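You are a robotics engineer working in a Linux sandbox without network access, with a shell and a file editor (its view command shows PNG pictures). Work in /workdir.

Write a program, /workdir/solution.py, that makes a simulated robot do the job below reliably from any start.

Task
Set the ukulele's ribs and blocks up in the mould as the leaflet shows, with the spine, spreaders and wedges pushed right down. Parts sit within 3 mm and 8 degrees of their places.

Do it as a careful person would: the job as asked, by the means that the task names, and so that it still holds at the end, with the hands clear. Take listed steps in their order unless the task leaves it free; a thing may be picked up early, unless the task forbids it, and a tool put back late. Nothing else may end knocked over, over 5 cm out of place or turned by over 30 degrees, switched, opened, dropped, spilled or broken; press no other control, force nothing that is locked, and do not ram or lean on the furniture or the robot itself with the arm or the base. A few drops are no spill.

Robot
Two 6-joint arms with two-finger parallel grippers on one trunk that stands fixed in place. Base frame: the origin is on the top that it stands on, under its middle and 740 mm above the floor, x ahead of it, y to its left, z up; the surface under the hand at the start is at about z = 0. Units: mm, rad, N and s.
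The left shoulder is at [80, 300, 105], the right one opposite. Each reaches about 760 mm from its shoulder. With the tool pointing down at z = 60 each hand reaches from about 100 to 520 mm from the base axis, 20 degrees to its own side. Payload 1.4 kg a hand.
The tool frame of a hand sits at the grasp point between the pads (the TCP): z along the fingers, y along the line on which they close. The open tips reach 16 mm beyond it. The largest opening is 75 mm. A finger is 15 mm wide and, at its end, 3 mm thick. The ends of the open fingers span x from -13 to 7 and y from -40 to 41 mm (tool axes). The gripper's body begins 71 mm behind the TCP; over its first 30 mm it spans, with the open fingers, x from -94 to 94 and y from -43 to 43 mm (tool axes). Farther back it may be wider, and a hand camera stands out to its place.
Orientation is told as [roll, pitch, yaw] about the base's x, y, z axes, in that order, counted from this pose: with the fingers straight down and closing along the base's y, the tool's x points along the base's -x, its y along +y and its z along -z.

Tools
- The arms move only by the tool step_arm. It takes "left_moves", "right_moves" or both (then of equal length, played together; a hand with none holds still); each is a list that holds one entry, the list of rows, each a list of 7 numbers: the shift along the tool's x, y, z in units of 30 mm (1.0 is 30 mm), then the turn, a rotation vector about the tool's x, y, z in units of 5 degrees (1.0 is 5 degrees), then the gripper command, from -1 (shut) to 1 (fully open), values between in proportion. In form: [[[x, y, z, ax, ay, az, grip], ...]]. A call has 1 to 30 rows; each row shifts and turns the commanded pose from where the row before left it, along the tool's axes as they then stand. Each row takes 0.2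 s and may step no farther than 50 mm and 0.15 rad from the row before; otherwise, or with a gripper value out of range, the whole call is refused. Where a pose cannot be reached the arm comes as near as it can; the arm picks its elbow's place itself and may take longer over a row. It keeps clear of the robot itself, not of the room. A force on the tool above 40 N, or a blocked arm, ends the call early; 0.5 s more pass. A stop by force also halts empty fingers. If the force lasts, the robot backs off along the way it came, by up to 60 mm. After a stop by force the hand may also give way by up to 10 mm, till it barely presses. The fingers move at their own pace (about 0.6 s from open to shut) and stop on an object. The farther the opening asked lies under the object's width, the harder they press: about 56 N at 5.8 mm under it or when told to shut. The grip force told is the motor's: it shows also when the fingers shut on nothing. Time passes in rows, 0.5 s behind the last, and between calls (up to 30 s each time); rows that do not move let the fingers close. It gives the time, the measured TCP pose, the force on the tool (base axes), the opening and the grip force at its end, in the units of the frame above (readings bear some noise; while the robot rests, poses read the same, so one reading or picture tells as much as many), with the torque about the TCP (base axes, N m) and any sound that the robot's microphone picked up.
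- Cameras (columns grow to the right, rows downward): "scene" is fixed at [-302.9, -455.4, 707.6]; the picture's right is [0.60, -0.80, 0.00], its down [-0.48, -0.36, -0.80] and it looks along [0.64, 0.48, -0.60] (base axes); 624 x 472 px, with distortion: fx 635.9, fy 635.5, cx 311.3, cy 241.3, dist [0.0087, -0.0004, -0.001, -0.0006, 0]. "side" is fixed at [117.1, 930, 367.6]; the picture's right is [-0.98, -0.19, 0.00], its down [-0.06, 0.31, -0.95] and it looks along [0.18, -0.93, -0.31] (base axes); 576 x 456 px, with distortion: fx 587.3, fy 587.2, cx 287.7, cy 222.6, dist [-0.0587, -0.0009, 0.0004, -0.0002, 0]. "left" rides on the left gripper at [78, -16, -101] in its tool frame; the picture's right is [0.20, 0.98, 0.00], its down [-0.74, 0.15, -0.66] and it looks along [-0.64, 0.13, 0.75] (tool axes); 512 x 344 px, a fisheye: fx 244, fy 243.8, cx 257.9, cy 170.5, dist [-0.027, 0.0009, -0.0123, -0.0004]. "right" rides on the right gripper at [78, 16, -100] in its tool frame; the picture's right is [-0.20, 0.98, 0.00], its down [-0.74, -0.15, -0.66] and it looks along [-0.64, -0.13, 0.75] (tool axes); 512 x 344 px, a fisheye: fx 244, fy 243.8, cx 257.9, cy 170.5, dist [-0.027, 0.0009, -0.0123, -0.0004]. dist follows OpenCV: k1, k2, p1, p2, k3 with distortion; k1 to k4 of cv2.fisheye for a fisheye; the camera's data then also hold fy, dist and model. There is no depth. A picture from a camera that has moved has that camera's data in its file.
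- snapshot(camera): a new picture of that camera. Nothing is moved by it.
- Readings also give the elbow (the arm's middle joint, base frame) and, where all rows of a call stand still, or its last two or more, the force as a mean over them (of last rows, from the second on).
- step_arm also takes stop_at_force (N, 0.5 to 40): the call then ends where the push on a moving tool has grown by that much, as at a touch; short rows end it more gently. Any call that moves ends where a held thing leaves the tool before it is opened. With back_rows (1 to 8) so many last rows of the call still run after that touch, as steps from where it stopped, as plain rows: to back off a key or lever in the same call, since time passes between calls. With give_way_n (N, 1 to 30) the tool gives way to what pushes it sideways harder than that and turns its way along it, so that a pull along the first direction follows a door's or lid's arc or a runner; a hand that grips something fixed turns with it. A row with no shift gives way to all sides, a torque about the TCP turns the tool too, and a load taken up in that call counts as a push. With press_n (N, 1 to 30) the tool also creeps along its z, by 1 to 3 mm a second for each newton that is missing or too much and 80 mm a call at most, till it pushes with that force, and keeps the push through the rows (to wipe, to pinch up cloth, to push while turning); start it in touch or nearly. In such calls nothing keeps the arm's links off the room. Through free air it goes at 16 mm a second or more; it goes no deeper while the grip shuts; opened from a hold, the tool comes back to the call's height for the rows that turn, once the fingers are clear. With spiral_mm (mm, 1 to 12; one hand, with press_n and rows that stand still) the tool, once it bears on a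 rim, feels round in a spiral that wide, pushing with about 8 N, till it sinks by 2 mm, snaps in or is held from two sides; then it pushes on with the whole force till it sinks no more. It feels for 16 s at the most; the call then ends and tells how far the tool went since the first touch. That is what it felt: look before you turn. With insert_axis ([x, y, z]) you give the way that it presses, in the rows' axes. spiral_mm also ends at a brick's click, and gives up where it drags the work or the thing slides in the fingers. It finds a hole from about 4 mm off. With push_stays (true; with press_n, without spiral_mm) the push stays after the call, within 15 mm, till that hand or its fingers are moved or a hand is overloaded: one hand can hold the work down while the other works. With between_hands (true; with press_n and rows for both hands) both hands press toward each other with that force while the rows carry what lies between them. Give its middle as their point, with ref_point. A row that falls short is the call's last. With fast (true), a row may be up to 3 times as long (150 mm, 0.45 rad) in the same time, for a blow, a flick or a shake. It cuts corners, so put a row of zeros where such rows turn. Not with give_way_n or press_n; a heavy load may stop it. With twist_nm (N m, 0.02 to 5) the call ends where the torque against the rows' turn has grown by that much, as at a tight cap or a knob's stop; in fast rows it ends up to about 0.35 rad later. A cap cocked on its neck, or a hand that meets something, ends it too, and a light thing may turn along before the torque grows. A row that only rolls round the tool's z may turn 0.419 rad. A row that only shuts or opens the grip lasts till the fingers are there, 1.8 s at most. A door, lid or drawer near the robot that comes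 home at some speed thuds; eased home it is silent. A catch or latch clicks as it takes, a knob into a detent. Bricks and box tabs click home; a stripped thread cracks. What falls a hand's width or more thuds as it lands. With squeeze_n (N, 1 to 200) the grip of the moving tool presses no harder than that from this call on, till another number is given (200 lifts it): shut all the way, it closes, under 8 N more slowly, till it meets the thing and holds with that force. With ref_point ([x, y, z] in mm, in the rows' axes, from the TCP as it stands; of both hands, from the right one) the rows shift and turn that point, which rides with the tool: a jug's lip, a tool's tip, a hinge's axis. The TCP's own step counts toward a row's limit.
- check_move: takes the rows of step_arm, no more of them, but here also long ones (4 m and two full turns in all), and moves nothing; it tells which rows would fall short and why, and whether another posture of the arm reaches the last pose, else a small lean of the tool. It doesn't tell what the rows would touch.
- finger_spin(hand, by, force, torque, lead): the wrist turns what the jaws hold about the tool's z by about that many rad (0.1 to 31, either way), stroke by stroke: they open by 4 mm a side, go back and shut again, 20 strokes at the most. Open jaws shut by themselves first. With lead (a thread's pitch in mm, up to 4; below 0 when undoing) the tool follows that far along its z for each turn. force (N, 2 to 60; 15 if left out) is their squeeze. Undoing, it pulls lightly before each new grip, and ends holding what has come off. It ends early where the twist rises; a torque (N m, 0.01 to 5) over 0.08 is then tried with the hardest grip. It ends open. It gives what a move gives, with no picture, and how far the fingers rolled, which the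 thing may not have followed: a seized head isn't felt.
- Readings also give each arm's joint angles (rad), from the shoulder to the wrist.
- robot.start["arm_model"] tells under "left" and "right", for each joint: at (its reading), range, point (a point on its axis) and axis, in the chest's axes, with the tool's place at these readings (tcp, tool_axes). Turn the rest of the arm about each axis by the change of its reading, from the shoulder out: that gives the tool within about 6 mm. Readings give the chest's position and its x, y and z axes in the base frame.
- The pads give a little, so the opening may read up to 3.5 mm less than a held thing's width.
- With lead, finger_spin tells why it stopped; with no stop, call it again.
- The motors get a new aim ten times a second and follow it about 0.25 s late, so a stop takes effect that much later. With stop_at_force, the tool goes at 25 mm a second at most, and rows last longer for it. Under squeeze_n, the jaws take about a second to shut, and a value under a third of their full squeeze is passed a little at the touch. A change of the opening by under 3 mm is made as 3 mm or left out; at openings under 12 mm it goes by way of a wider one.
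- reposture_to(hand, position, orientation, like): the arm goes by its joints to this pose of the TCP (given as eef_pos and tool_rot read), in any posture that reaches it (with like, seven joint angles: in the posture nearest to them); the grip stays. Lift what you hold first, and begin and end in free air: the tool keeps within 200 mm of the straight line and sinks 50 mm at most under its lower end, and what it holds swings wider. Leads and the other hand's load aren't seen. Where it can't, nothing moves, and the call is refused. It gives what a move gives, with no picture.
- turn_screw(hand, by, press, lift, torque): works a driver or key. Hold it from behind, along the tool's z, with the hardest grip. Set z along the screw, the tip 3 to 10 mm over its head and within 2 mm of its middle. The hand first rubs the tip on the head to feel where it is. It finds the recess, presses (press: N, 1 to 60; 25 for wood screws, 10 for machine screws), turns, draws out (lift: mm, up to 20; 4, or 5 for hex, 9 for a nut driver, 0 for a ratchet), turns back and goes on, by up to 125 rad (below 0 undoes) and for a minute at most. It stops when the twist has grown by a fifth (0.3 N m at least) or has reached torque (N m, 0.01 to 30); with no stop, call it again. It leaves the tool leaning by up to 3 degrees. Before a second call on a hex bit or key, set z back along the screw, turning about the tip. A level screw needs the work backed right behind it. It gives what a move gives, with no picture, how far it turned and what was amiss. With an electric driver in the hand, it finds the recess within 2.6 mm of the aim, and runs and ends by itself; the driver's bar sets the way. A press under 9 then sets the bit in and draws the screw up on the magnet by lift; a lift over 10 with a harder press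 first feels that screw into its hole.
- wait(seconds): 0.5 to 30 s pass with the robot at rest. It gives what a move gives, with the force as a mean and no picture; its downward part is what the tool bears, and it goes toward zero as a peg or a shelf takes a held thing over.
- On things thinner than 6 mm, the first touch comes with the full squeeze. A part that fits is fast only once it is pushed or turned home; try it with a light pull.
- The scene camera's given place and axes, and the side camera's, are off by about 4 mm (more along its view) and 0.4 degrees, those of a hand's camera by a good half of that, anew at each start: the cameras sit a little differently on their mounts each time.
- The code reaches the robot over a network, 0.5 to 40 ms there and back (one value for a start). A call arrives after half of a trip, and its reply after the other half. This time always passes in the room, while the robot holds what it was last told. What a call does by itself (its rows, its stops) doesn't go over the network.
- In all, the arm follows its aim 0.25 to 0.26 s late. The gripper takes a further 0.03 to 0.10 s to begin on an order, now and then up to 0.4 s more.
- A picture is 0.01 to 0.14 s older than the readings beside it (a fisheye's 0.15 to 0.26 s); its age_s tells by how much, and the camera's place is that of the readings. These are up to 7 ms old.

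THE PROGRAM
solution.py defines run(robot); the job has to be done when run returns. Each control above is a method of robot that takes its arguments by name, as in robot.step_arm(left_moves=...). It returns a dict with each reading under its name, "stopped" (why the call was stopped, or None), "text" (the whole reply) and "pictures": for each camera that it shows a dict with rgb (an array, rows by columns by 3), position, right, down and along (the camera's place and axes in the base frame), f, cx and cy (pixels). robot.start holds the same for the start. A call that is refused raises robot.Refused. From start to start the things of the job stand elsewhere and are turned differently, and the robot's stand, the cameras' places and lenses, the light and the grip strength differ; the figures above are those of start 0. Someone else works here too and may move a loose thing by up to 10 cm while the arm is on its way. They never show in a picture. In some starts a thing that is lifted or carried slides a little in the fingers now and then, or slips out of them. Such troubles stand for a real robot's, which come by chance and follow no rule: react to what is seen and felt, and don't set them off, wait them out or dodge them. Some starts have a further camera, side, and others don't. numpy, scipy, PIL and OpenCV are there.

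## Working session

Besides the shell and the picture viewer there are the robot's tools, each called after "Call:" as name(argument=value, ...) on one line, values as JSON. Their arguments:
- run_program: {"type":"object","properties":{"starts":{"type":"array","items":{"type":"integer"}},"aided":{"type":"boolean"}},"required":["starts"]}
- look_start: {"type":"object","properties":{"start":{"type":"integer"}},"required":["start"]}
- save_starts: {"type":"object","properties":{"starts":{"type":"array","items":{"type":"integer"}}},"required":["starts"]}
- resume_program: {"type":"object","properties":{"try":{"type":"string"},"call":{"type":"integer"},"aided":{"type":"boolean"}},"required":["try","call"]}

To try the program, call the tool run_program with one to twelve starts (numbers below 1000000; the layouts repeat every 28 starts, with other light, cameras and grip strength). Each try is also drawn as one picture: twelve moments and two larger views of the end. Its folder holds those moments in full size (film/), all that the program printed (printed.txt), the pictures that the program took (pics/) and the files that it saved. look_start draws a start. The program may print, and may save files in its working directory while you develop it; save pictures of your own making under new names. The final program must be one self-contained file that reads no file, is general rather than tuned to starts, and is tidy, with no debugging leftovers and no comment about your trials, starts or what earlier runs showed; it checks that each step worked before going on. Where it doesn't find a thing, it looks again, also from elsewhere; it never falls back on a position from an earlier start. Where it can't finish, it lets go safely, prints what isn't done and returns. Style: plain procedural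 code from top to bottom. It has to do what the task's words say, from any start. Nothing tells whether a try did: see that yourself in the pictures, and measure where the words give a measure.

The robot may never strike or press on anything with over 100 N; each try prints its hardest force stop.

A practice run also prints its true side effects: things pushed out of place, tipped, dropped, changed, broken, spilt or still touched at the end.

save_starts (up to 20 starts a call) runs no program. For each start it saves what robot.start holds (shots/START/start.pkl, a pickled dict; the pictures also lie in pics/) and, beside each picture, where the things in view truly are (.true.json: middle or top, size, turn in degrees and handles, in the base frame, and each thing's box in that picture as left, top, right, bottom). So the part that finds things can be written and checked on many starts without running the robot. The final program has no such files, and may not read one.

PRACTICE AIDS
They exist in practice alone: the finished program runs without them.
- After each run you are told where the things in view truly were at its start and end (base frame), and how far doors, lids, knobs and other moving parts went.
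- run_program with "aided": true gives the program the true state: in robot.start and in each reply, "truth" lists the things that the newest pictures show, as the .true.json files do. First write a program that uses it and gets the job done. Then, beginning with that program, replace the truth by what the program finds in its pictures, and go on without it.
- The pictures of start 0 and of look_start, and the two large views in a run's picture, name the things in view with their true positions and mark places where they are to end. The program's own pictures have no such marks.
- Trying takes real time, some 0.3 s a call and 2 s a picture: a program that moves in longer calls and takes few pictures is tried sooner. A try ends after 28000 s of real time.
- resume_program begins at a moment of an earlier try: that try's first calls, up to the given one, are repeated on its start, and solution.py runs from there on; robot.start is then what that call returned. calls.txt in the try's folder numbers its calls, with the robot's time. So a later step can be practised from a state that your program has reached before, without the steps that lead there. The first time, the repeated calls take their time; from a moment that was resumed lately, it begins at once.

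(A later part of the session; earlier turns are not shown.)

Call:
run_program(starts=[156,157,158,159,160,161,162,163,164,165,166,167])

```text
start 156: the program ran to its end; ended at 417 s after 216 calls; force stops 0; side effects: none; picture: runs/054_start156/film.png
truly, at the start (base frame, mm): bent mahogany rib middle [361.0, -94.0, 28.0], turned -97.0 degrees; bent mahogany rib middle [360.0, 300.0, 28.0], turned 90.0 degrees; wide neck block middle [387.0, -37.0, 36.0], turned -79.0 degrees; narrow tail block middle [139.0, 179.0, 36.0], turned 7.0 degrees; notched spine middle [429.0, -207.0, 20.0], turned 0.0 degrees; long spreader middle [440.0, 394.0, 24.0], turned 0.0 degrees; short spreader middle [133.0, -171.0, 24.0], turned 165.0 degrees; medium spreader middle [248.0, 394.0, 24.0], turned -1.0 degrees; walnut wedge middle [425.0, -32.0, 48.0], turned 0.0 degrees; walnut wedge middle [425.0, 272.0, 48.0], turned 0.0 degrees; black jack socket middle [328.0, -435.0, 11.0], turned -90.0 degrees; brass saddle middle [328.0, 456.0, 7.0], turned -90.0 degrees; blue tone potentiometer middle [259.0, -435.0, 18.0], turned -90.0 degrees; brass thumb nut middle [278.0, 458.0, 5.0], turned -90.0 degrees; brass saddle middle [328.0, 504.0, 7.0], turned -90.0 degrees; brass thumb nut middle [278.0, 507.0, 5.0], turned -90.0 degrees
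truly, at the end (base frame, mm): 
Trouble while setting the tail block: a pose is out of reach.
Trouble while setting the tail block: a pose is out of reach.
Trouble while setting the tail block: a pose is out of reach.
Trouble while setting the tail block: a pose is out of reach.
Trouble while setting the tail block: a pose is out of reach.
Trouble while setting the tail block: a pose is out of reach.
Trouble while setting the tail block: a pose is out of reach.
Trouble while setting the tail block: a pose is out of reach.
Stopping: the tail block could not be set in its place.
Not done: tail block, spine, long spreader, short spreader, medium spreader, neck wedge, tail wedge

start 157: the program ran to its end; ended at 793 s after 509 calls; force stops 0; side effects: none; picture: runs/054_start157/film.png
truly, at the start (base frame, mm): bent mahogany rib middle [360.0, -60.0, 28.0], turned -90.0 degrees; bent mahogany rib middle [360.0, 300.0, 28.0], turned 90.0 degrees; wide neck block middle [372.0, -96.0, 36.0], turned -109.0 degrees; narrow tail block middle [313.0, 399.0, 36.0], turned -1.0 degrees; notched spine middle [439.0, -179.0, 20.0], turned -5.0 degrees; long spreader middle [489.0, 396.0, 24.0], turned -3.0 degrees; short spreader middle [103.0, -63.0, 24.0], turned 152.0 degrees; medium spreader middle [209.0, 388.0, 24.0], turned -16.0 degrees; walnut wedge middle [425.0, -32.0, 48.0], turned 0.0 degrees; walnut wedge middle [425.0, 272.0, 48.0], turned 0.0 degrees; brass thumb nut middle [278.0, 458.0, 5.0], turned -90.0 degrees; brass saddle middle [328.0, 456.0, 7.0], turned -90.0 degrees; brass thumb nut middle [278.0, 507.0, 5.0], turned -90.0 degrees; brass saddle middle [328.0, 504.0, 7.0], turned -90.0 degrees; brass thumb nut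 middle [278.0, 556.0, 5.0], turned -90.0 degrees; brass saddle middle [328.0, 552.0, 7.0], turned -90.0 degrees
truly, at the end (base frame, mm): bent mahogany rib middle [359.0, 80.0, 43.0], turned -90.0 degrees; bent mahogany rib middle [359.0, 160.0, 43.0], turned 90.0 degrees; wide neck block middle [466.0, 121.0, 46.0], turned -90.0 degrees; narrow tail block middle [252.0, 120.0, 46.0], turned -90.0 degrees; notched spine middle [360.0, 120.0, 30.0], turned 0.0 degrees; long spreader middle [300.0, 120.0, 39.0], turned -90.0 degrees; short spreader middle [382.0, 120.0, 39.0], turned 90.0 degrees; medium spreader middle [428.0, 121.0, 39.0], turned -90.0 degrees; walnut wedge middle [451.0, 121.0, 54.0], turned 0.0 degrees; walnut wedge middle [267.0, 121.0, 54.0], turned 0.0 degrees; large volume potentiometer middle [119.0, -435.0, 18.0], turned -90.0 degrees; large volume potentiometer middle [189.0, -435.0, 18.0], turned -90.0 degrees; brass thumb nut middle [278.0, 458.0, 5.0], turned -90.0 degrees; tapered control panel middle [120.0, -600.0, 11.0], turned -90.0 degrees; blue tone potentiometer middle [259.0, -435.0, 18.0], turned -90.0 degrees; white spacer collar middle [227.0, 548.0, 4.0], turned -90.0 degrees
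All parts are in their places.

start 158: the program ran to its end; ended at 828 s after 594 calls; force stops 0; side effects: none; picture: runs/054_start158/film.png
truly, at the start (base frame, mm): bent mahogany rib middle [356.0, -123.0, 28.0], turned -86.0 degrees; bent mahogany rib middle [375.0, 279.0, 28.0], turned 82.0 degrees; wide neck block middle [170.0, 20.0, 36.0], turned -73.0 degrees; narrow tail block middle [114.0, 224.0, 36.0], turned 83.0 degrees; notched spine middle [436.0, -289.0, 20.0], turned -80.0 degrees; long spreader middle [446.0, 377.0, 24.0], turned -3.0 degrees; short spreader middle [94.0, -80.0, 24.0], turned -58.0 degrees; medium spreader middle [153.0, 378.0, 24.0], turned -87.0 degrees; walnut wedge middle [425.0, -82.0, 48.0], turned 0.0 degrees; walnut wedge middle [425.0, 222.0, 48.0], turned 0.0 degrees; brass saddle middle [328.0, 406.0, 7.0], turned -90.0 degrees; brass thumb nut middle [278.0, 408.0, 5.0], turned -90.0 degrees; brass saddle middle [328.0, 454.0, 7.0], turned -90.0 degrees; black jack socket middle [328.0, -485.0, 11.0], turned -90.0 degrees; black tailpiece middle [380.0, 490.0, 6.0], turned 0.0 degrees; silver bridge bar middle [437.0, 490.0, 6.0], turned 0.0 degrees
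truly, at the end (base frame, mm): bent mahogany rib middle [360.0, 30.0, 43.0], turned -90.0 degrees; bent mahogany rib middle [360.0, 110.0, 43.0], turned 90.0 degrees; wide neck block middle [466.0, 70.0, 46.0], turned 90.0 degrees; narrow tail block middle [252.0, 70.0, 46.0], turned 89.0 degrees; notched spine middle [360.0, 70.0, 30.0], turned 0.0 degrees; long spreader middle [300.0, 70.0, 39.0], turned -88.0 degrees; short spreader middle [382.0, 70.0, 39.0], turned -90.0 degrees; medium spreader middle [428.0, 70.0, 39.0], turned -90.0 degrees; walnut wedge middle [268.0, 69.0, 54.0], turned 0.0 degrees; walnut wedge middle [451.0, 71.0, 54.0], turned 0.0 degrees; large volume potentiometer middle [119.0, -485.0, 18.0], turned -90.0 degrees; large volume potentiometer middle [189.0, -485.0, 18.0], turned -90.0 degrees; white spacer collar middle [227.0, 498.0, 4.0], turned -90.0 degrees; blue tone potentiometer middle [259.0, -485.0, 18.0], turned -90.0 degrees; brass thumb nut middle [278.0, 457.0, 5.0], turned -90.0 degrees; brass thumb nut middle [278.0, 408.0, 5.0], turned -90.0 degrees
All parts are in their places.

start 159: the program ran to its end; ended at 880 s after 545 calls; force stops 0; side effects: none; picture: runs/054_start159/film.png
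truly, at the start (base frame, mm): bent mahogany rib middle [360.0, -210.0, 28.0], turned -90.0 degrees; bent mahogany rib middle [360.0, 150.0, 28.0], turned 90.0 degrees; wide neck block middle [300.0, -178.0, 36.0], turned -103.0 degrees; narrow tail block middle [145.0, -6.0, 36.0], turned -126.0 degrees; notched spine middle [465.0, -326.0, 20.0], turned -142.0 degrees; long spreader middle [431.0, 257.0, 24.0], turned -144.0 degrees; short spreader middle [188.0, -358.0, 24.0], turned -33.0 degrees; medium spreader middle [56.0, 133.0, 24.0], turned -152.0 degrees; walnut wedge middle [425.0, -182.0, 48.0], turned 0.0 degrees; walnut wedge middle [425.0, 122.0, 48.0], turned 0.0 degrees; brass saddle middle [328.0, 306.0, 7.0], turned -90.0 degrees; brass saddle middle [328.0, 354.0, 7.0], turned -90.0 degrees; black tailpiece middle [380.0, 390.0, 6.0], turned 0.0 degrees; silver bridge bar middle [437.0, 390.0, 6.0], turned 0.0 degrees; brass thumb nut middle [278.0, 308.0, 5.0], turned -90.0 degrees; brass saddle middle [328.0, 402.0, 7.0], turned -90.0 degrees
truly, at the end (base frame, mm): bent mahogany rib middle [359.0, -70.0, 43.0], turned -90.0 degrees; bent mahogany rib middle [359.0, 10.0, 43.0], turned 90.0 degrees; wide neck block middle [466.0, -30.0, 46.0], turned -90.0 degrees; narrow tail block middle [252.0, -30.0, 46.0], turned -91.0 degrees; notched spine middle [359.0, -30.0, 30.0], turned 0.0 degrees; long spreader middle [300.0, -30.0, 39.0], turned 90.0 degrees; short spreader middle [382.0, -30.0, 39.0], turned 90.0 degrees; medium spreader middle [427.0, -30.0, 39.0], turned -89.0 degrees; walnut wedge middle [451.0, -31.0, 54.0], turned 0.0 degrees; walnut wedge middle [267.0, -29.0, 54.0], turned -1.0 degrees; white spacer collar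 middle [227.0, 450.0, 4.0], turned -90.0 degrees; white spacer collar middle [227.0, 398.0, 4.0], turned -90.0 degrees; large volume potentiometer middle [119.0, -585.0, 18.0], turned -90.0 degrees; brass thumb nut middle [278.0, 455.0, 5.0], turned -90.0 degrees; large volume potentiometer middle [189.0, -585.0, 18.0], turned -90.0 degrees; brass thumb nut middle [278.0, 406.0, 5.0], turned -90.0 degrees
All parts are in their places.

start 160: the program ran to its end; ended at 889 s after 560 calls; force stops 0; side effects: none; picture: runs/054_start160/film.png
truly, at the start (base frame, mm): bent mahogany rib middle [360.0, -110.0, 28.0], turned -90.0 degrees; bent mahogany rib middle [365.0, 263.0, 28.0], turned 91.0 degrees; wide neck block middle [352.0, -85.0, 36.0], turned -106.0 degrees; narrow tail block middle [147.0, 155.0, 36.0], turned -96.0 degrees; notched spine middle [512.0, -209.0, 20.0], turned 170.0 degrees; long spreader middle [473.0, 353.0, 24.0], turned -12.0 degrees; short spreader middle [158.0, -218.0, 24.0], turned -74.0 degrees; medium spreader middle [233.0, 332.0, 24.0], turned 1.0 degrees; walnut wedge middle [425.0, -82.0, 48.0], turned 0.0 degrees; walnut wedge middle [425.0, 222.0, 48.0], turned 0.0 degrees; brass saddle middle [328.0, 406.0, 7.0], turned -90.0 degrees; brass thumb nut middle [278.0, 408.0, 5.0], turned -90.0 degrees; brass saddle middle [328.0, 454.0, 7.0], turned -90.0 degrees; black tailpiece middle [380.0, 490.0, 6.0], turned 0.0 degrees; silver bridge bar middle [437.0, 490.0, 6.0], turned 0.0 degrees; brass thumb nut middle [278.0, 457.0, 5.0], turned -90.0 degrees
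truly, at the end (base frame, mm): bent mahogany rib middle [359.0, 30.0, 43.0], turned -90.0 degrees; bent mahogany rib middle [359.0, 110.0, 43.0], turned 90.0 degrees; wide neck block middle [466.0, 70.0, 46.0], turned -90.0 degrees; narrow tail block middle [252.0, 70.0, 46.0], turned -90.0 degrees; notched spine middle [359.0, 71.0, 30.0], turned 0.0 degrees; long spreader middle [300.0, 70.0, 39.0], turned -90.0 degrees; short spreader middle [382.0, 70.0, 39.0], turned -90.0 degrees; medium spreader middle [428.0, 70.0, 39.0], turned 90.0 degrees; walnut wedge middle [267.0, 70.0, 54.0], turned 0.0 degrees; walnut wedge middle [451.0, 69.0, 54.0], turned 0.0 degrees; large volume potentiometer middle [119.0, -485.0, 18.0], turned -90.0 degrees; large volume potentiometer middle [189.0, -485.0, 18.0], turned -90.0 degrees; white spacer collar middle [227.0, 498.0, 4.0], turned -90.0 degrees; blue tone potentiometer middle [259.0, -485.0, 18.0], turned -90.0 degrees; brass thumb nut middle [278.0, 457.0, 5.0], turned -90.0 degrees; white spacer collar middle [227.0, 550.0, 4.0], turned -90.0 degrees
Trouble while setting the long spreader: it does not go right down.
All parts are in their places.

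start 161: the program ran to its end; ended at 828 s after 555 calls; force stops 0; side effects: none; picture: runs/054_start161/film.png
truly, at the start (base frame, mm): bent mahogany rib middle [360.0, -110.0, 28.0], turned -90.0 degrees; bent mahogany rib middle [341.0, 262.0, 28.0], turned 89.0 degrees; wide neck block middle [181.0, -87.0, 36.0], turned 179.0 degrees; narrow tail block middle [339.0, 228.0, 36.0], turned -89.0 degrees; notched spine middle [364.0, -256.0, 20.0], turned 131.0 degrees; long spreader middle [302.0, 345.0, 24.0], turned -5.0 degrees; short spreader middle [96.0, -141.0, 24.0], turned 113.0 degrees; medium spreader middle [163.0, 215.0, 24.0], turned -79.0 degrees; walnut wedge middle [425.0, -82.0, 48.0], turned 0.0 degrees; walnut wedge middle [425.0, 222.0, 48.0], turned 0.0 degrees; brass saddle middle [328.0, 406.0, 7.0], turned -90.0 degrees; brass thumb nut middle [278.0, 408.0, 5.0], turned -90.0 degrees; brass saddle middle [328.0, 454.0, 7.0], turned -90.0 degrees; black tailpiece middle [380.0, 490.0, 6.0], turned 0.0 degrees; silver bridge bar middle [437.0, 490.0, 6.0], turned 0.0 degrees; brass thumb nut middle [278.0, 457.0, 5.0], turned -90.0 degrees
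truly, at the end (base frame, mm): bent mahogany rib middle [359.0, 30.0, 43.0], turned -90.0 degrees; bent mahogany rib middle [359.0, 110.0, 43.0], turned 90.0 degrees; wide neck block middle [466.0, 70.0, 46.0], turned -90.0 degrees; narrow tail block middle [252.0, 70.0, 46.0], turned -91.0 degrees; notched spine middle [360.0, 70.0, 30.0], turned 0.0 degrees; long spreader middle [300.0, 70.0, 39.0], turned -90.0 degrees; short spreader middle [382.0, 71.0, 39.0], turned -90.0 degrees; medium spreader middle [428.0, 70.0, 39.0], turned 90.0 degrees; walnut wedge middle [451.0, 69.0, 54.0], turned 0.0 degrees; walnut wedge middle [267.0, 71.0, 54.0], turned -1.0 degrees; large volume potentiometer middle [119.0, -485.0, 18.0], turned -90.0 degrees; large volume potentiometer middle [189.0, -485.0, 18.0], turned -90.0 degrees; white spacer collar middle [227.0, 498.0, 4.0], turned -90.0 degrees; brass thumb nut middle [278.0, 457.0, 5.0], turned -90.0 degrees; blue tone potentiometer middle [259.0, -485.0, 18.0], turned -90.0 degrees; brass thumb nut middle [278.0, 408.0, 5.0], turned -90.0 degrees
All parts are in their places.

start 162: the program ran to its end; ended at 762 s after 489 calls; force stops 0; side effects: none; picture: runs/054_start162/film.png
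truly, at the start (base frame, mm): bent mahogany rib middle [360.0, -110.0, 28.0], turned -90.0 degrees; bent mahogany rib middle [345.0, 259.0, 28.0], turned 86.0 degrees; wide neck block middle [348.0, -81.0, 36.0], turned -115.0 degrees; narrow tail block middle [310.0, 218.0, 36.0], turned -58.0 degrees; notched spine middle [366.0, -299.0, 20.0], turned 59.0 degrees; long spreader middle [463.0, 381.0, 24.0], turned -165.0 degrees; short spreader middle [225.0, -218.0, 24.0], turned 67.0 degrees; medium spreader middle [177.0, 380.0, 24.0], turned 86.0 degrees; walnut wedge middle [425.0, -82.0, 48.0], turned 0.0 degrees; walnut wedge middle [425.0, 222.0, 48.0], turned 0.0 degrees; brass saddle middle [328.0, 406.0, 7.0], turned -90.0 degrees; brass thumb nut middle [278.0, 408.0, 5.0], turned -90.0 degrees; brass saddle middle [328.0, 454.0, 7.0], turned -90.0 degrees; black tailpiece middle [380.0, 490.0, 6.0], turned 0.0 degrees; silver bridge bar middle [437.0, 490.0, 6.0], turned 0.0 degrees; brass thumb nut middle [278.0, 457.0, 5.0], turned -90.0 degrees
truly, at the end (base frame, mm): bent mahogany rib middle [359.0, 30.0, 43.0], turned -90.0 degrees; bent mahogany rib middle [359.0, 110.0, 43.0], turned 90.0 degrees; wide neck block middle [466.0, 70.0, 46.0], turned -90.0 degrees; narrow tail block middle [252.0, 70.0, 46.0], turned -91.0 degrees; notched spine middle [360.0, 71.0, 30.0], turned 0.0 degrees; long spreader middle [300.0, 70.0, 39.0], turned 90.0 degrees; short spreader middle [382.0, 70.0, 39.0], turned 90.0 degrees; medium spreader middle [428.0, 71.0, 39.0], turned -89.0 degrees; walnut wedge middle [268.0, 70.0, 54.0], turned 0.0 degrees; walnut wedge middle [451.0, 69.0, 54.0], turned 0.0 degrees; large volume potentiometer middle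 [119.0, -485.0, 18.0], turned -90.0 degrees; large volume potentiometer middle [189.0, -485.0, 18.0], turned -90.0 degrees; white spacer collar middle [227.0, 498.0, 4.0], turned -90.0 degrees; blue tone potentiometer middle [259.0, -485.0, 18.0], turned -90.0 degrees; white spacer collar middle [227.0, 550.0, 4.0], turned -90.0 degrees; brass thumb nut middle [278.0, 457.0, 5.0], turned -90.0 degrees
All parts are in their places.

start 163: the program ran to its end; ended at 861 s after 585 calls; force stops 0; side effects: none; picture: runs/054_start163/film.png
truly, at the start (base frame, mm): bent mahogany rib middle [360.0, -110.0, 28.0], turned -90.0 degrees; bent mahogany rib middle [360.0, 250.0, 28.0], turned 90.0 degrees; wide neck block middle [260.0, -81.0, 36.0], turned -100.0 degrees; narrow tail block middle [285.0, 228.0, 36.0], turned -74.0 degrees; notched spine middle [433.0, -245.0, 20.0], turned 131.0 degrees; long spreader middle [546.0, 377.0, 24.0], turned 17.0 degrees; short spreader middle [179.0, -200.0, 24.0], turned 142.0 degrees; medium spreader middle [305.0, 337.0, 24.0], turned 21.0 degrees; walnut wedge middle [425.0, -82.0, 48.0], turned 0.0 degrees; walnut wedge middle [425.0, 222.0, 48.0], turned 0.0 degrees; brass saddle middle [328.0, 406.0, 7.0], turned -90.0 degrees; brass thumb nut middle [278.0, 408.0, 5.0], turned -90.0 degrees; brass saddle middle [328.0, 454.0, 7.0], turned -90.0 degrees; black tailpiece middle [380.0, 490.0, 6.0], turned 0.0 degrees; silver bridge bar middle [437.0, 490.0, 6.0], turned 0.0 degrees; brass thumb nut middle [278.0, 457.0, 5.0], turned -90.0 degrees
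truly, at the end (base frame, mm): bent mahogany rib middle [359.0, 30.0, 43.0], turned -90.0 degrees; bent mahogany rib middle [359.0, 110.0, 43.0], turned 90.0 degrees; wide neck block middle [466.0, 70.0, 46.0], turned -90.0 degrees; narrow tail block middle [252.0, 70.0, 46.0], turned -90.0 degrees; notched spine middle [360.0, 71.0, 30.0], turned 0.0 degrees; long spreader middle [300.0, 70.0, 39.0], turned -90.0 degrees; short spreader middle [382.0, 70.0, 39.0], turned -90.0 degrees; medium spreader middle [428.0, 71.0, 39.0], turned -90.0 degrees; walnut wedge middle [268.0, 69.0, 54.0], turned 0.0 degrees; walnut wedge middle [451.0, 70.0, 54.0], turned 0.0 degrees; large volume potentiometer middle [119.0, -485.0, 18.0], turned -90.0 degrees; large volume potentiometer middle [189.0, -485.0, 18.0], turned -90.0 degrees; white spacer collar middle [227.0, 498.0, 4.0], turned -90.0 degrees; blue tone potentiometer middle [259.0, -485.0, 18.0], turned -90.0 degrees; white spacer collar middle [227.0, 550.0, 4.0], turned -90.0 degrees; brass thumb nut middle [278.0, 457.0, 5.0], turned -90.0 degrees
Trouble while setting the neck wedge: it does not go right down.
All parts are in their places.

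start 164: the program ran to its end; ended at 1224 s after 834 calls; force stops 0; side effects: none; picture: runs/054_start164/film.png
truly, at the start (base frame, mm): bent mahogany rib middle [360.0, -110.0, 28.0], turned -90.0 degrees; bent mahogany rib middle [360.0, 250.0, 28.0], turned 90.0 degrees; wide neck block middle [217.0, -97.0, 36.0], turned -124.0 degrees; narrow tail block middle [89.0, 156.0, 36.0], turned 156.0 degrees; notched spine middle [384.0, -217.0, 20.0], turned 160.0 degrees; long spreader middle [422.0, 359.0, 24.0], turned 30.0 degrees; short spreader middle [187.0, -200.0, 24.0], turned -93.0 degrees; medium spreader middle [198.0, 366.0, 24.0], turned 52.0 degrees; walnut wedge middle [425.0, -82.0, 48.0], turned 0.0 degrees; walnut wedge middle [425.0, 222.0, 48.0], turned 0.0 degrees; brass saddle middle [328.0, 406.0, 7.0], turned -90.0 degrees; brass thumb nut middle [278.0, 408.0, 5.0], turned -90.0 degrees; brass saddle middle [328.0, 454.0, 7.0], turned -90.0 degrees; black tailpiece middle [380.0, 490.0, 6.0], turned 0.0 degrees; silver bridge bar middle [437.0, 490.0, 6.0], turned 0.0 degrees; brass thumb nut middle [278.0, 457.0, 5.0], turned -90.0 degrees
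truly, at the end (base frame, mm): bent mahogany rib middle [359.0, 30.0, 43.0], turned -90.0 degrees; bent mahogany rib middle [359.0, 110.0, 43.0], turned 90.0 degrees; wide neck block middle [466.0, 70.0, 46.0], turned -90.0 degrees; narrow tail block middle [252.0, 70.0, 46.0], turned -91.0 degrees; notched spine middle [360.0, 70.0, 30.0], turned 0.0 degrees; long spreader middle [300.0, 70.0, 39.0], turned -90.0 degrees; short spreader middle [382.0, 70.0, 39.0], turned -90.0 degrees; medium spreader middle [428.0, 70.0, 39.0], turned 91.0 degrees; walnut wedge middle [267.0, 69.0, 54.0], turned 1.0 degrees; walnut wedge middle [451.0, 70.0, 54.0], turned 0.0 degrees; large volume potentiometer middle [119.0, -485.0, 18.0], turned -90.0 degrees; large volume potentiometer middle [189.0, -485.0, 18.0], turned -90.0 degrees; white spacer collar middle [227.0, 498.0, 4.0], turned -90.0 degrees; blue tone potentiometer middle [259.0, -485.0, 18.0], turned -90.0 degrees; brass thumb nut middle [278.0, 457.0, 5.0], turned -90.0 degrees; white spacer collar middle [227.0, 550.0, 4.0], turned -90.0 degrees
Trouble while setting the right rib: it does not go into its place.
Trouble while setting the spine: it does not go into its place.
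Trouble while setting the spine: it does not go into its place.
All parts are in their places.

start 165: the program ran to its end; ended at 1007 s after 661 calls; force stops 0; side effects: none; picture: runs/054_start165/film.png
truly, at the start (base frame, mm): bent mahogany rib middle [360.0, -110.0, 28.0], turned -90.0 degrees; bent mahogany rib middle [360.0, 250.0, 28.0], turned 90.0 degrees; wide neck block middle [276.0, -77.0, 36.0], turned -95.0 degrees; narrow tail block middle [228.0, 227.0, 36.0], turned -85.0 degrees; notched spine middle [387.0, -258.0, 20.0], turned -131.0 degrees; long spreader middle [505.0, 369.0, 24.0], turned 171.0 degrees; short spreader middle [184.0, -206.0, 24.0], turned 32.0 degrees; medium spreader middle [274.0, 354.0, 24.0], turned 10.0 degrees; walnut wedge middle [425.0, -82.0, 48.0], turned 0.0 degrees; walnut wedge middle [425.0, 222.0, 48.0], turned 0.0 degrees; brass saddle middle [328.0, 406.0, 7.0], turned -90.0 degrees; brass thumb nut middle [278.0, 408.0, 5.0], turned -90.0 degrees; brass saddle middle [328.0, 454.0, 7.0], turned -90.0 degrees; black tailpiece middle [380.0, 490.0, 6.0], turned 0.0 degrees; silver bridge bar middle [437.0, 490.0, 6.0], turned 0.0 degrees; black jack socket middle [328.0, -485.0, 11.0], turned -90.0 degrees
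truly, at the end (base frame, mm): bent mahogany rib middle [359.0, 30.0, 43.0], turned -90.0 degrees; bent mahogany rib middle [359.0, 110.0, 43.0], turned 90.0 degrees; wide neck block middle [466.0, 70.0, 46.0], turned -90.0 degrees; narrow tail block middle [252.0, 70.0, 46.0], turned -90.0 degrees; notched spine middle [360.0, 71.0, 30.0], turned 0.0 degrees; long spreader middle [300.0, 70.0, 39.0], turned 90.0 degrees; short spreader middle [382.0, 70.0, 39.0], turned 90.0 degrees; medium spreader middle [428.0, 71.0, 39.0], turned -89.0 degrees; walnut wedge middle [268.0, 69.0, 54.0], turned 0.0 degrees; walnut wedge middle [451.0, 71.0, 54.0], turned 0.0 degrees; large volume potentiometer middle [119.0, -485.0, 18.0], turned -90.0 degrees; large volume potentiometer middle [189.0, -485.0, 18.0], turned -90.0 degrees; white spacer collar middle [227.0, 498.0, 4.0], turned -90.0 degrees; white spacer collar middle [227.0, 550.0, 4.0], turned -90.0 degrees; brass thumb nut middle [278.0, 457.0, 5.0], turned -90.0 degrees; brass thumb nut middle [278.0, 408.0, 5.0], turned -90.0 degrees
Trouble while setting the right rib: it does not go into its place.
All parts are in their places.

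start 166: the program ran to its end; ended at 808 s after 499 calls; force stops 0; side effects: none; picture: runs/054_start166/film.png
truly, at the start (base frame, mm): bent mahogany rib middle [371.0, -222.0, 28.0], turned -85.0 degrees; bent mahogany rib middle [360.0, 150.0, 28.0], turned 90.0 degrees; wide neck block middle [261.0, -188.0, 36.0], turned -66.0 degrees; narrow tail block middle [108.0, 123.0, 36.0], turned -26.0 degrees; notched spine middle [427.0, -333.0, 20.0], turned -20.0 degrees; long spreader middle [468.0, 256.0, 24.0], turned 7.0 degrees; short spreader middle [267.0, -311.0, 24.0], turned 164.0 degrees; medium spreader middle [199.0, 255.0, 24.0], turned 4.0 degrees; walnut wedge middle [425.0, -182.0, 48.0], turned 0.0 degrees; walnut wedge middle [425.0, 122.0, 48.0], turned 0.0 degrees; brass saddle middle [328.0, 306.0, 7.0], turned -90.0 degrees; brass saddle middle [328.0, 354.0, 7.0], turned -90.0 degrees; black tailpiece middle [380.0, 390.0, 6.0], turned 0.0 degrees; silver bridge bar middle [437.0, 390.0, 6.0], turned 0.0 degrees; brass thumb nut middle [278.0, 308.0, 5.0], turned -90.0 degrees; brass saddle middle [328.0, 402.0, 7.0], turned -90.0 degrees
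truly, at the end (base frame, mm): bent mahogany rib middle [359.0, -70.0, 43.0], turned -90.0 degrees; bent mahogany rib middle [359.0, 10.0, 43.0], turned 90.0 degrees; wide neck block middle [466.0, -30.0, 46.0], turned -90.0 degrees; narrow tail block middle [252.0, -30.0, 46.0], turned 90.0 degrees; notched spine middle [359.0, -30.0, 30.0], turned 0.0 degrees; long spreader middle [300.0, -30.0, 39.0], turned -89.0 degrees; short spreader middle [382.0, -30.0, 39.0], turned -92.0 degrees; medium spreader middle [428.0, -31.0, 39.0], turned 90.0 degrees; walnut wedge middle [451.0, -29.0, 54.0], turned 0.0 degrees; walnut wedge middle [267.0, -30.0, 54.0], turned 0.0 degrees; white spacer collar middle [227.0, 450.0, 4.0], turned -90.0 degrees; white spacer collar middle [227.0, 398.0, 4.0], turned -90.0 degrees; brass thumb nut middle [278.0, 455.0, 5.0], turned -90.0 degrees; brass thumb nut middle [278.0, 406.0, 5.0], turned -90.0 degrees; large volume potentiometer middle [119.0, -585.0, 18.0], turned -90.0 degrees; large volume potentiometer middle [189.0, -585.0, 18.0], turned -90.0 degrees
All parts are in their places.

start 167: the program ran to its end; ended at 813 s after 535 calls; force stops 0; side effects: none; picture: runs/054_start167/film.png
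truly, at the start (base frame, mm): bent mahogany rib middle [360.0, -310.0, 28.0], turned -90.0 degrees; bent mahogany rib middle [358.0, 55.0, 28.0], turned 91.0 degrees; wide neck block middle [295.0, -282.0, 36.0], turned -88.0 degrees; narrow tail block middle [149.0, -29.0, 36.0], turned 112.0 degrees; notched spine middle [444.0, -432.0, 20.0], turned 140.0 degrees; long spreader middle [432.0, 139.0, 24.0], turned 1.0 degrees; short spreader middle [154.0, -434.0, 24.0], turned -97.0 degrees; medium spreader middle [163.0, 69.0, 24.0], turned 29.0 degrees; walnut wedge middle [425.0, -282.0, 48.0], turned 0.0 degrees; walnut wedge middle [425.0, 22.0, 48.0], turned 0.0 degrees; black tailpiece middle [380.0, 290.0, 6.0], turned 0.0 degrees; silver bridge bar middle [437.0, 290.0, 6.0], turned 0.0 degrees; brass saddle middle [328.0, 302.0, 7.0], turned -90.0 degrees; brass saddle middle [328.0, 254.0, 7.0], turned -90.0 degrees; brass saddle middle [328.0, 350.0, 7.0], turned -90.0 degrees; brass saddle middle [328.0, 206.0, 7.0], turned -90.0 degrees
truly, at the end (base frame, mm): bent mahogany rib middle [359.0, -170.0, 43.0], turned -90.0 degrees; bent mahogany rib middle [359.0, -90.0, 43.0], turned 90.0 degrees; wide neck block middle [466.0, -130.0, 46.0], turned -90.0 degrees; narrow tail block middle [252.0, -130.0, 46.0], turned 90.0 degrees; notched spine middle [358.0, -131.0, 30.0], turned 0.0 degrees; long spreader middle [300.0, -130.0, 39.0], turned -90.0 degrees; short spreader middle [382.0, -130.0, 39.0], turned 91.0 degrees; medium spreader middle [428.0, -131.0, 39.0], turned 90.0 degrees; walnut wedge middle [267.0, -131.0, 54.0], turned 0.0 degrees; walnut wedge middle [451.0, -131.0, 54.0], turned 0.0 degrees; large volume potentiometer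 middle [119.0, -685.0, 18.0], turned -90.0 degrees; brass saddle middle [328.0, 350.0, 7.0], turned -90.0 degrees; large volume potentiometer middle [189.0, -685.0, 18.0], turned -90.0 degrees; teal bass body middle [345.0, 592.0, 33.0], turned -90.0 degrees; brass thumb nut middle [278.0, 257.0, 5.0], turned -90.0 degrees; blue tone potentiometer middle [259.0, -685.0, 18.0], turned -90.0 degrees
Trouble while setting the left rib: stopped in row 6 (left hand): the held thing left the tool; the commanded pose is now the measured one.
All parts are in their places.
```

```bash
cd /workdir; cat runs/054_start156/printed.txt | head -30; tail -90 runs/054_start156/calls.txt | cut -c1-220; grep -n "out of reach" -r src
```

```text
Trouble while setting the tail block: a pose is out of reach.
Trouble while setting the tail block: a pose is out of reach.
Trouble while setting the tail block: a pose is out of reach.
Trouble while setting the tail block: a pose is out of reach.
Trouble while setting the tail block: a pose is out of reach.
Trouble while setting the tail block: a pose is out of reach.
Trouble while setting the tail block: a pose is out of reach.
Trouble while setting the tail block: a pose is out of reach.
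Stopping: the tail block could not be set in its place.
Not done: tail block, spine, long spreader, short spreader, medium spreader, neck wedge, tail wedge
127 264.2 s step_arm
128 264.2 s snapshot
129 265.7 s step_arm
130 265.7 s snapshot
131 267.0 s step_arm
132 268.9 s step_arm
133 270.2 s step_arm
134 270.2 s snapshot
135 272.7 s step_arm
136 272.7 s snapshot
137 277.0 s step_arm
138 277.0 s snapshot
139 279.2 s step_arm
140 279.2 s snapshot
141 280.6 s step_arm
142 280.7 s snapshot
143 283.9 s step_arm
144 283.9 s snapshot
145 284.9 s step_arm
146 284.9 s snapshot
147 286.9 s step_arm
148 286.9 s snapshot
149 288.5 s step_arm
150 290.1 s step_arm
151 293.0 s step_arm
152 293.0 s snapshot
153 294.6 s step_arm
154 296.1 s step_arm
155 297.7 s step_arm
156 297.7 s snapshot
157 299.1 s step_arm
158 301.6 s step_arm
159 301.6 s snapshot
160 302.1 s check_move
161 302.2 s check_move
162 302.3 s check_move
163 307.5 s step_arm
164 307.5 s snapshot
165 309.4 s step_arm
166 309.4 s snapshot
167 310.7 s step_arm
168 310.7 s snapshot
169 312.2 s step_arm
170 314.1 s step_arm
171 315.4 s step_arm
172 315.5 s snapshot
173 318.0 s step_arm
174 318.0 s snapshot
175 323.3 s step_arm
176 323.3 s snapshot
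177 328.2 s step_arm
178 328.3 s snapshot
179 333.0 s step_arm
180 333.0 s snapshot
181 337.7 s step_arm
182 337.8 s snapshot
183 342.7 s step_arm
184 342.7 s snapshot
185 347.7 s step_arm
186 347.7 s snapshot
187 352.4 s step_arm
188 352.4 s snapshot
189 357.4 s step_arm
190 357.4 s snapshot
191 362.3 s step_arm
192 362.3 s snapshot
193 367.3 s step_arm
194 367.3 s snapshot
195 372.1 s step_arm
196 372.1 s snapshot
197 377.0 s step_arm
198 377.0 s snapshot
199 381.7 s step_arm
200 381.8 s snapshot
201 386.7 s step_arm
202 386.7 s snapshot
203 391.6 s step_arm
204 391.6 s snapshot
205 396.6 s step_arm
206 396.6 s snapshot
207 401.1 s step_arm
208 401.1 s snapshot
209 403.7 s step_arm
210 403.7 s snapshot
211 405.9 s step_arm
212 407.2 s step_arm
213 409.6 s step_arm
214 409.6 s snapshot
215 416.3 s step_arm
216 417.2 s step_arm
src/40_arm.py:67:    """How far the nearest joint is from its limit; below zero where out of reach."""
src/50_motion.py:52:        if f"{arm.name} hand out of reach" in job.reply["text"]:
src/50_motion.py:110:        raise Setback("a pose is out of reach")
src/50_motion.py:255:        raise Setback("a pose is out of reach")
src/70_planning.py:86:    """A cost for working at these tool poses and backing off; infinite if out of reach."""
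```

View /workdir/runs/054_start156/film.png

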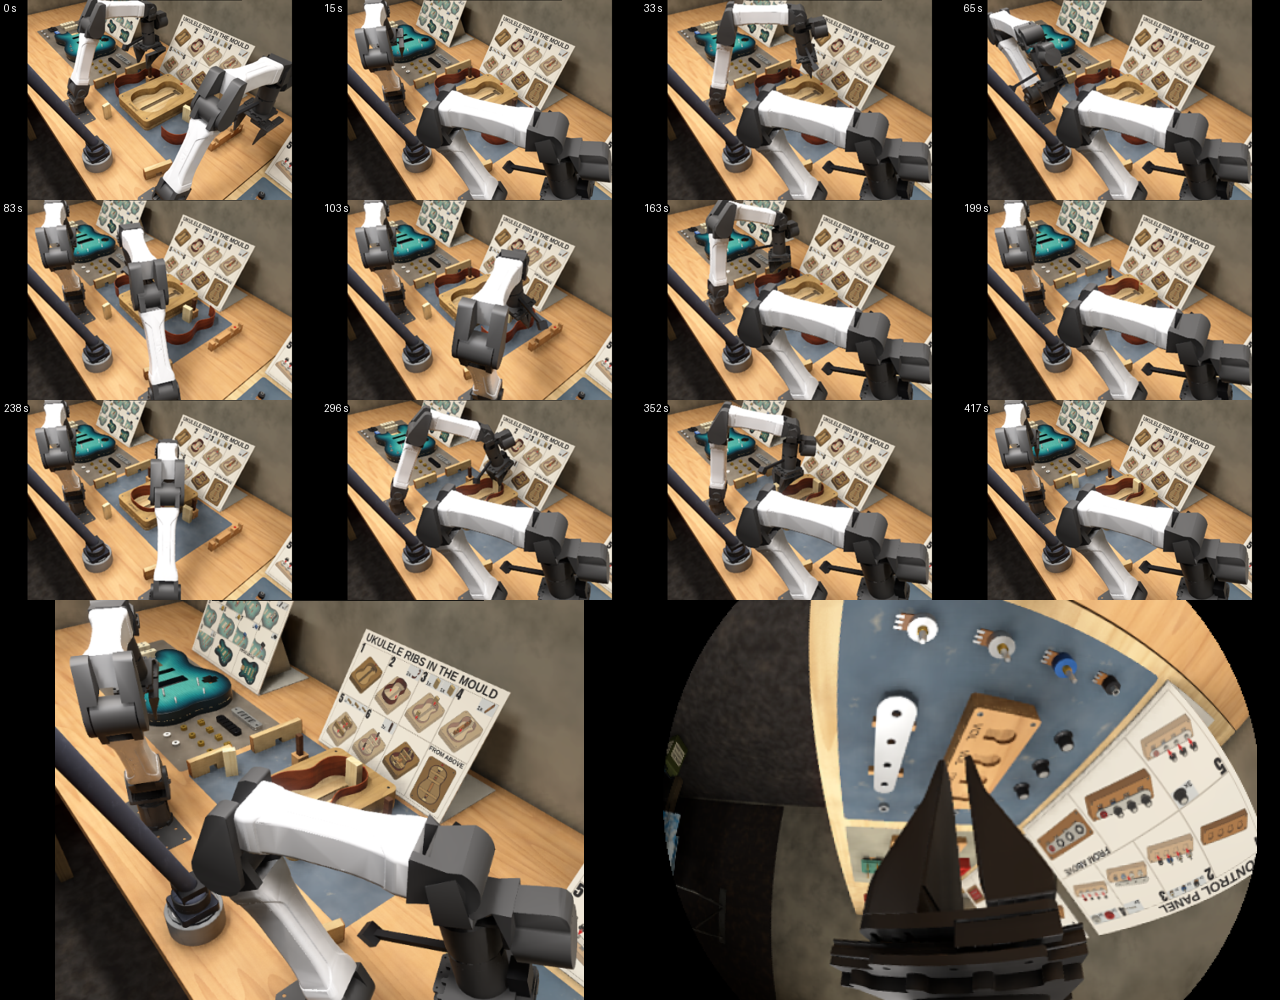

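```bash
cd /workdir; cat src/50_motion.py
```

```text
# ---------------------------------------------------------------------------------------------
# Moving without touching anything
# ---------------------------------------------------------------------------------------------

PARKED = np.array([1.1, -0.55, 2.05, 1.25, 0.0, 0.0])
TRAVEL_MARGIN = 14.0
ABOVE_PARTS = 100.0
FAR = 40.0
WORK_AREA_SIDE = 490.0


def where_is(arm):
    return tool_pose(arm, arm.joints, arm.slack) @ arm.trim


def present_command(arm):
    return solve_joints(arm, arm.command)


def other_arm(job, arm):
    return job.arms[job.arms[0] is arm]


def grip_value(opening):
    return float(np.clip(2 * opening / WIDEST - 1, -1, 1))


def rows_through(arm, poses):
    """The rows that take the commanded pose through these poses."""
    steps = untwist(inverse(np.array([arm.command, *poses[:-1]])) @ poses)
    return [[*(step[:3] / 30).tolist(), *(np.degrees(step[3:]) / 5).tolist(), arm.grip]
            for step in steps]


def send(job, arm, commands):
    """Command these joint angles, one a row, take in the readings, and say if all was in reach."""
    stops = [arm.command, *links(arm, np.array(commands))[-1]]
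    poses = np.vstack([between(a, b, 28.0) for a, b in zip(stops, stops[1:])])
    for first in range(0, len(poses), 30):
        batch = poses[first:first + 30]
        try:
            job.reply = job.robot.step_arm(**{arm.name + "_moves": [rows_through(arm, batch)]})
        except job.robot.Refused as refusal:
            raise Setback(f"the robot refused a move: {refusal}") from None
        arm.command, arm.opening = batch[-1], job.reply[arm.name + "_opening"]
        arm.joints = solve_joints(arm, read_pose(job.reply, arm.name))
        if job.reply["stopped"]:
            for each in job.arms:
                each.command, each.lead = read_pose(job.reply, each.name), np.zeros(6)
                each.adrift = False
            raise Setback(job.reply["stopped"])
        if f"{arm.name} hand out of reach" in job.reply["text"]:
            arm.command, arm.lead, arm.adrift = read_pose(job.reply, arm.name), np.zeros(6), True
            return False
    arm.slack = np.tanh(3 * (commands[-1] - arm.joints) / FRICTION)
    return True


def restate_command(job, arm):
    """Where an arm fell short, the robot has changed its commanded pose; set it outright."""
    turn = Rotation.from_matrix((arm.command @ DOWN)[:3, :3]).as_euler("xyz")
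    with contextlib.suppress(job.robot.Refused):
        job.reply = job.robot.reposture_to(
            hand=arm.name, position=arm.command[:3, 3].tolist(), orientation=turn.tolist(),
            like=list(job.reply[arm.name + "_joint angles"]))
        arm.joints, arm.adrift = solve_joints(arm, read_pose(job.reply, arm.name)), False


def crampedness(job, arm, tools):
    """A cost for how little the elbow could fold beyond these poses before the robot would keep
    the hand off its own body; infinite if it would not let the hand go there."""
    joints = joints_for(arm, tools)
    if body_room(arm, joints).min() > SURELY_FREE and other_arm(job, arm).held is None:
        return 0.0
    key = joints.round(3).tobytes()
    if key not in job.verdicts:
        take_turn(job, arm)
        rows = [np.linspace(arm.joints, joints[0], len(joints) + 1, False)[1:]]
        rows += [joints + [0, 0, spare, 0, 0, 0] for spare in (0.02, 0.035, 0.05)]
        poses = links(arm, np.vstack(rows))[-1]
        reply = job.robot.check_move(**{arm.name + "_moves": [rows_through(arm, poses)]})
        short = reply.get(f"{arm.name} hand would fall short", "").split("(")[0]
        groups = {(int(row) - 1) // len(joints) for row in re.findall(r"\d+", short)}
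        job.verdicts[key] = np.inf if 1 in groups else 2.0 * len(groups - {0})
    return job.verdicts[key]


def against_friction(arm, path):
    """The commands that make the joints, which trail them and have play, follow a path;
    also the way, -1, 0 or 1, that each joint goes last."""
    backlash = arm.errors[3]
    resting = arm.joints - backlash * arm.slack
    lags = arm.lag * friction_gain(arm, np.array(path))[:, None]
    command = arm.joints + np.clip(present_command(arm) - arm.lead - arm.joints, *lags[0])
    commands, ways = [], np.zeros(6, int)
    for joints, lag in zip(path, lags):
        moving = np.abs(joints - resting) > 0.0015
        ways = np.where(moving, np.sign(joints - resting), ways)
        lead = np.where(joints > resting, lag[1] + backlash, lag[0] - backlash)
        command = np.where(moving, joints + lead, command)
        resting = np.where(moving, joints, resting)
        commands.append(command)
    return np.array(commands), ways


def follow(job, arm, path, lead=None):
    """Move along a path of readings. In free air, learn how the joints trail; in touch with
    something, let the commands run ahead by lead as well."""
    if joint_room(arm, np.array(path)).min() < 0:
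        raise Setback("a pose is out of reach")
    if arm.adrift:
        restate_command(job, arm)
    free = lead is None and not arm.lead.any()
    commands, ways = against_friction(arm, path)
    commands = commands[[*range(len(path)), -1]]
    lead = np.zeros(6) if lead is None else lead
    commands += lead + np.outer(np.maximum(0, 2 - np.arange(len(commands))) / 3, arm.lead - lead)
    arm.lead = lead
    if not send(job, arm, np.clip(commands, *arm.limits.T)):
        raise Setback("the hand fell short of a pose")
    lag = (commands[-1] - arm.joints) / friction_gain(arm, arm.joints)
    for joint in np.flatnonzero(ways * free):
        way = int(ways[joint] > 0)
        arm.lag[way, joint] += 0.5 * (lag[joint] - arm.lag[way, joint])
    arm.lag = np.clip(arm.lag, *np.multiply.outer([[-2.2, 0.3], [-0.3, 2.2]], FRICTION))


def glide(job, arm, goal, spacing=8.0):
    """Move the tool straight to a pose."""
    follow(job, arm, joints_for(arm, between(where_is(arm), goal, spacing) @ inverse(arm.trim)))


def tube(line, radius):
    centres = along(line, 15.0)[0]
    ways = unit(np.array([w for w in itertools.product((-1, 0, 1), repeat=3) if any(w)], float))
    return (centres[:, None] + radius * ways).reshape(-1, 3)


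def hand_points(pose, opening):
    return apply(pose, np.vstack([chords(piece, 12) for piece in gripper_pieces(opening)]))


def by_height(points):
    return points[points[:, Z].argsort()].astype(np.float32)


def obstacles(job, arm, ignored=(), other_parked=False):
    """Points on all that the hand must not touch, from the lowest to the highest; with
    other_parked, as they will be once the other arm is parked."""
    other = other_arm(job, arm)
    joints = PARKED * [other.side, 1, 1, 1, 1, 1] if other_parked else other.joints
    robot = [tube([(0, 0, 0), (0, 0, 80)], 55), tube([(0, 0, 80), (0, 0, 400)], 28),
             tube([arm.foot, arm.foot + (0, 0, 110)], 48),
             tube([joint[:3, 3] for joint in links(other, joints)[:5]], 55)]
    points = [apply(arm.base @ twist(arm.errors[0]), np.vstack(robot)),
              hand_points(tool_pose(other, joints), other.opening), job.surroundings]
    points += [apply(thing.pose, thing.shape.skin) for thing in job.things
               if thing.pose is not None and thing is not arm.held
               and not any(thing is other for other in ignored)]
    return by_height(np.vstack(points))


@functools.lru_cache(None)
def hand_hulls(opening):
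    return [(corners, np.unique(ConvexHull(corners).equations.round(4), axis=0))
            for corners in gripper_pieces(opening)]


def clearance(points, pose, opening, load=None, enough=FAR):
    """The distance, up to enough, from the hand at this pose to the points and the table.

    load is a shape in the hand, with its pose there.
    """
    hulls = hand_hulls(round(opening))
    corners = np.vstack([piece for piece, _ in hulls])
    if load is not None:
        shape, in_hand = load
        corners = np.vstack([corners, apply(in_hand, shape.points[::4])])
    placed = apply(pose, corners)
    low, high = placed.min(0) - enough, placed.max(0) + enough
    points = points[slice(*np.searchsorted(points[:, Z], [low[Z], high[Z]]))]
    points = points[((points[:, :2] > low[:2]) & (points[:, :2] < high[:2])).all(1)]
    points = apply(inverse(pose), points)
    least = min(enough, placed[:, Z].min())
    for piece, planes in hulls if len(points) else ():
        near = points[((points > piece.min(0) - least) & (points < piece.max(0) + least)).all(1)]
        least = (near @ planes[:, :3].T + planes[:, 3]).max(1).min(initial=least)
    if load is not None and len(points) and least > 0:
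        distances = shape.tree.query(apply(inverse(in_hand), points), distance_upper_bound=least)
        least = distances[0].min(initial=least)
    return least


def joint_line(arm, start, end, spacing):
    """Readings from start (left out) to end, so that the hand goes about spacing mm a step."""
    probes = links(arm, np.linspace(start, end, 6))[-1]
    steps = untwist(inverse(probes[:-1]) @ probes[1:])
    length = np.maximum(norm(steps[:, :3], axis=1), 200 * norm(steps[:, 3:], axis=1)).max() * 5
    return np.linspace(start, end, int(length / spacing) + 2)[1:]


def raised(arm, joints):
    """These readings with the shoulder drawn back till the hand and its load are above all."""
    points = np.vstack(gripper_pieces(arm.opening))
    if arm.held is not None:
        points = np.vstack([points, apply(arm.in_hand, arm.held.shape.points)])
    options = joints - np.outer(np.arange(0, 0.5, 0.02), [0, 1, 0, 0, 0, 0])
    high = apply(tool_pose(arm, options), points)[..., Z].min(1) > ABOVE_PARTS
    return options[high.argmax()]


def detours(arm, goal):
    """Lists of readings to pass on the way, the best first."""
    start = arm.joints
    yield [raised(arm, joints) for joints in (start, goal) if (raised(arm, joints) != joints).any()]
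    yield []
    rise, unfold = np.array([0, -1, 0, 0, 0, 0]), np.array([0, 0, -1, 0, 0, 0])
    for far, way in itertools.product((0.1, 0.2, 0.35), (rise, unfold, rise + unfold)):
        yield [(start + goal) / 2 + far * way]
        yield [start + far * way, goal + far * way]
    chance = np.random.default_rng(0)
    for count in range(150):
        vias = [start, goal] if count % 2 else [start + chance.random() * (goal - start)]
        yield [via + chance.uniform(0, 0.9) * rise + chance.uniform(-0.5, 0.3) * unfold
               + chance.normal(0, 0.1, 6) for via in vias]


def find_way(arm, goal, points):
    load = None if arm.held is None else (arm.held.shape, arm.in_hand)
    opening = arm.opening if arm.held else (arm.grip + 1) * WIDEST / 2

    def room(pose, enough):
        return clearance(points, pose, opening, load, enough)

    ends = tool_pose(arm, np.array([arm.joints, goal]))
    end_rooms = np.array([room(pose, TRAVEL_MARGIN) for pose in ends]) - 1
    from_body = min(LIKELY_FREE, *body_room(arm, np.array([arm.joints, goal]))) - 3
    for vias in detours(arm, goal):
        stops = [arm.joints, *vias, goal]
        path = np.vstack([joint_line(arm, a, b, 9.0) for a, b in zip(stops, stops[1:])])
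        if body_room(arm, path).min() < from_body or any(joint_room(arm, v) < 0.04 for v in vias):
            continue
        poses = tool_pose(arm, path)
        from_ends = norm(poses[:, None, :3, 3] - ends[:, :3, 3], axis=-1)
        needed = np.minimum((end_rooms + 0.1 * from_ends).min(1), TRAVEL_MARGIN)
        order = np.random.default_rng(0).permutation(len(poses))
        if all(room(poses[k], TRAVEL_MARGIN) >= needed[k] for k in order):
            return stops
    return None


def travel(job, arm, goal):
    """Go to the goal readings round all that is known to be in the way."""
    if joint_room(arm, goal) < 0:
        raise Setback("a pose is out of reach")
    stops = find_way(arm, goal, obstacles(job, arm))
    if stops is None:
        raise Setback("there is no free way for the hand")
    arm.parked, arm.trim = False, np.eye(4)
    path = np.vstack([joint_line(arm, a, b, 24.0) for a, b in zip(stops, stops[1:])])
    first, last = (arm.joints + path[0]) / 2, path[-2:].mean(0)
    follow(job, arm, [first, *path[:-1], last, goal])


def park(job, arm):
    if not arm.parked:
        travel(job, arm, PARKED * [arm.side, 1, 1, 1, 1, 1])
        arm.parked = True


def take_turn(job, arm):
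    """Make room for this arm, unless the other one is holding something out to it."""
    if other_arm(job, arm).held is None:
        park(job, other_arm(job, arm))
```

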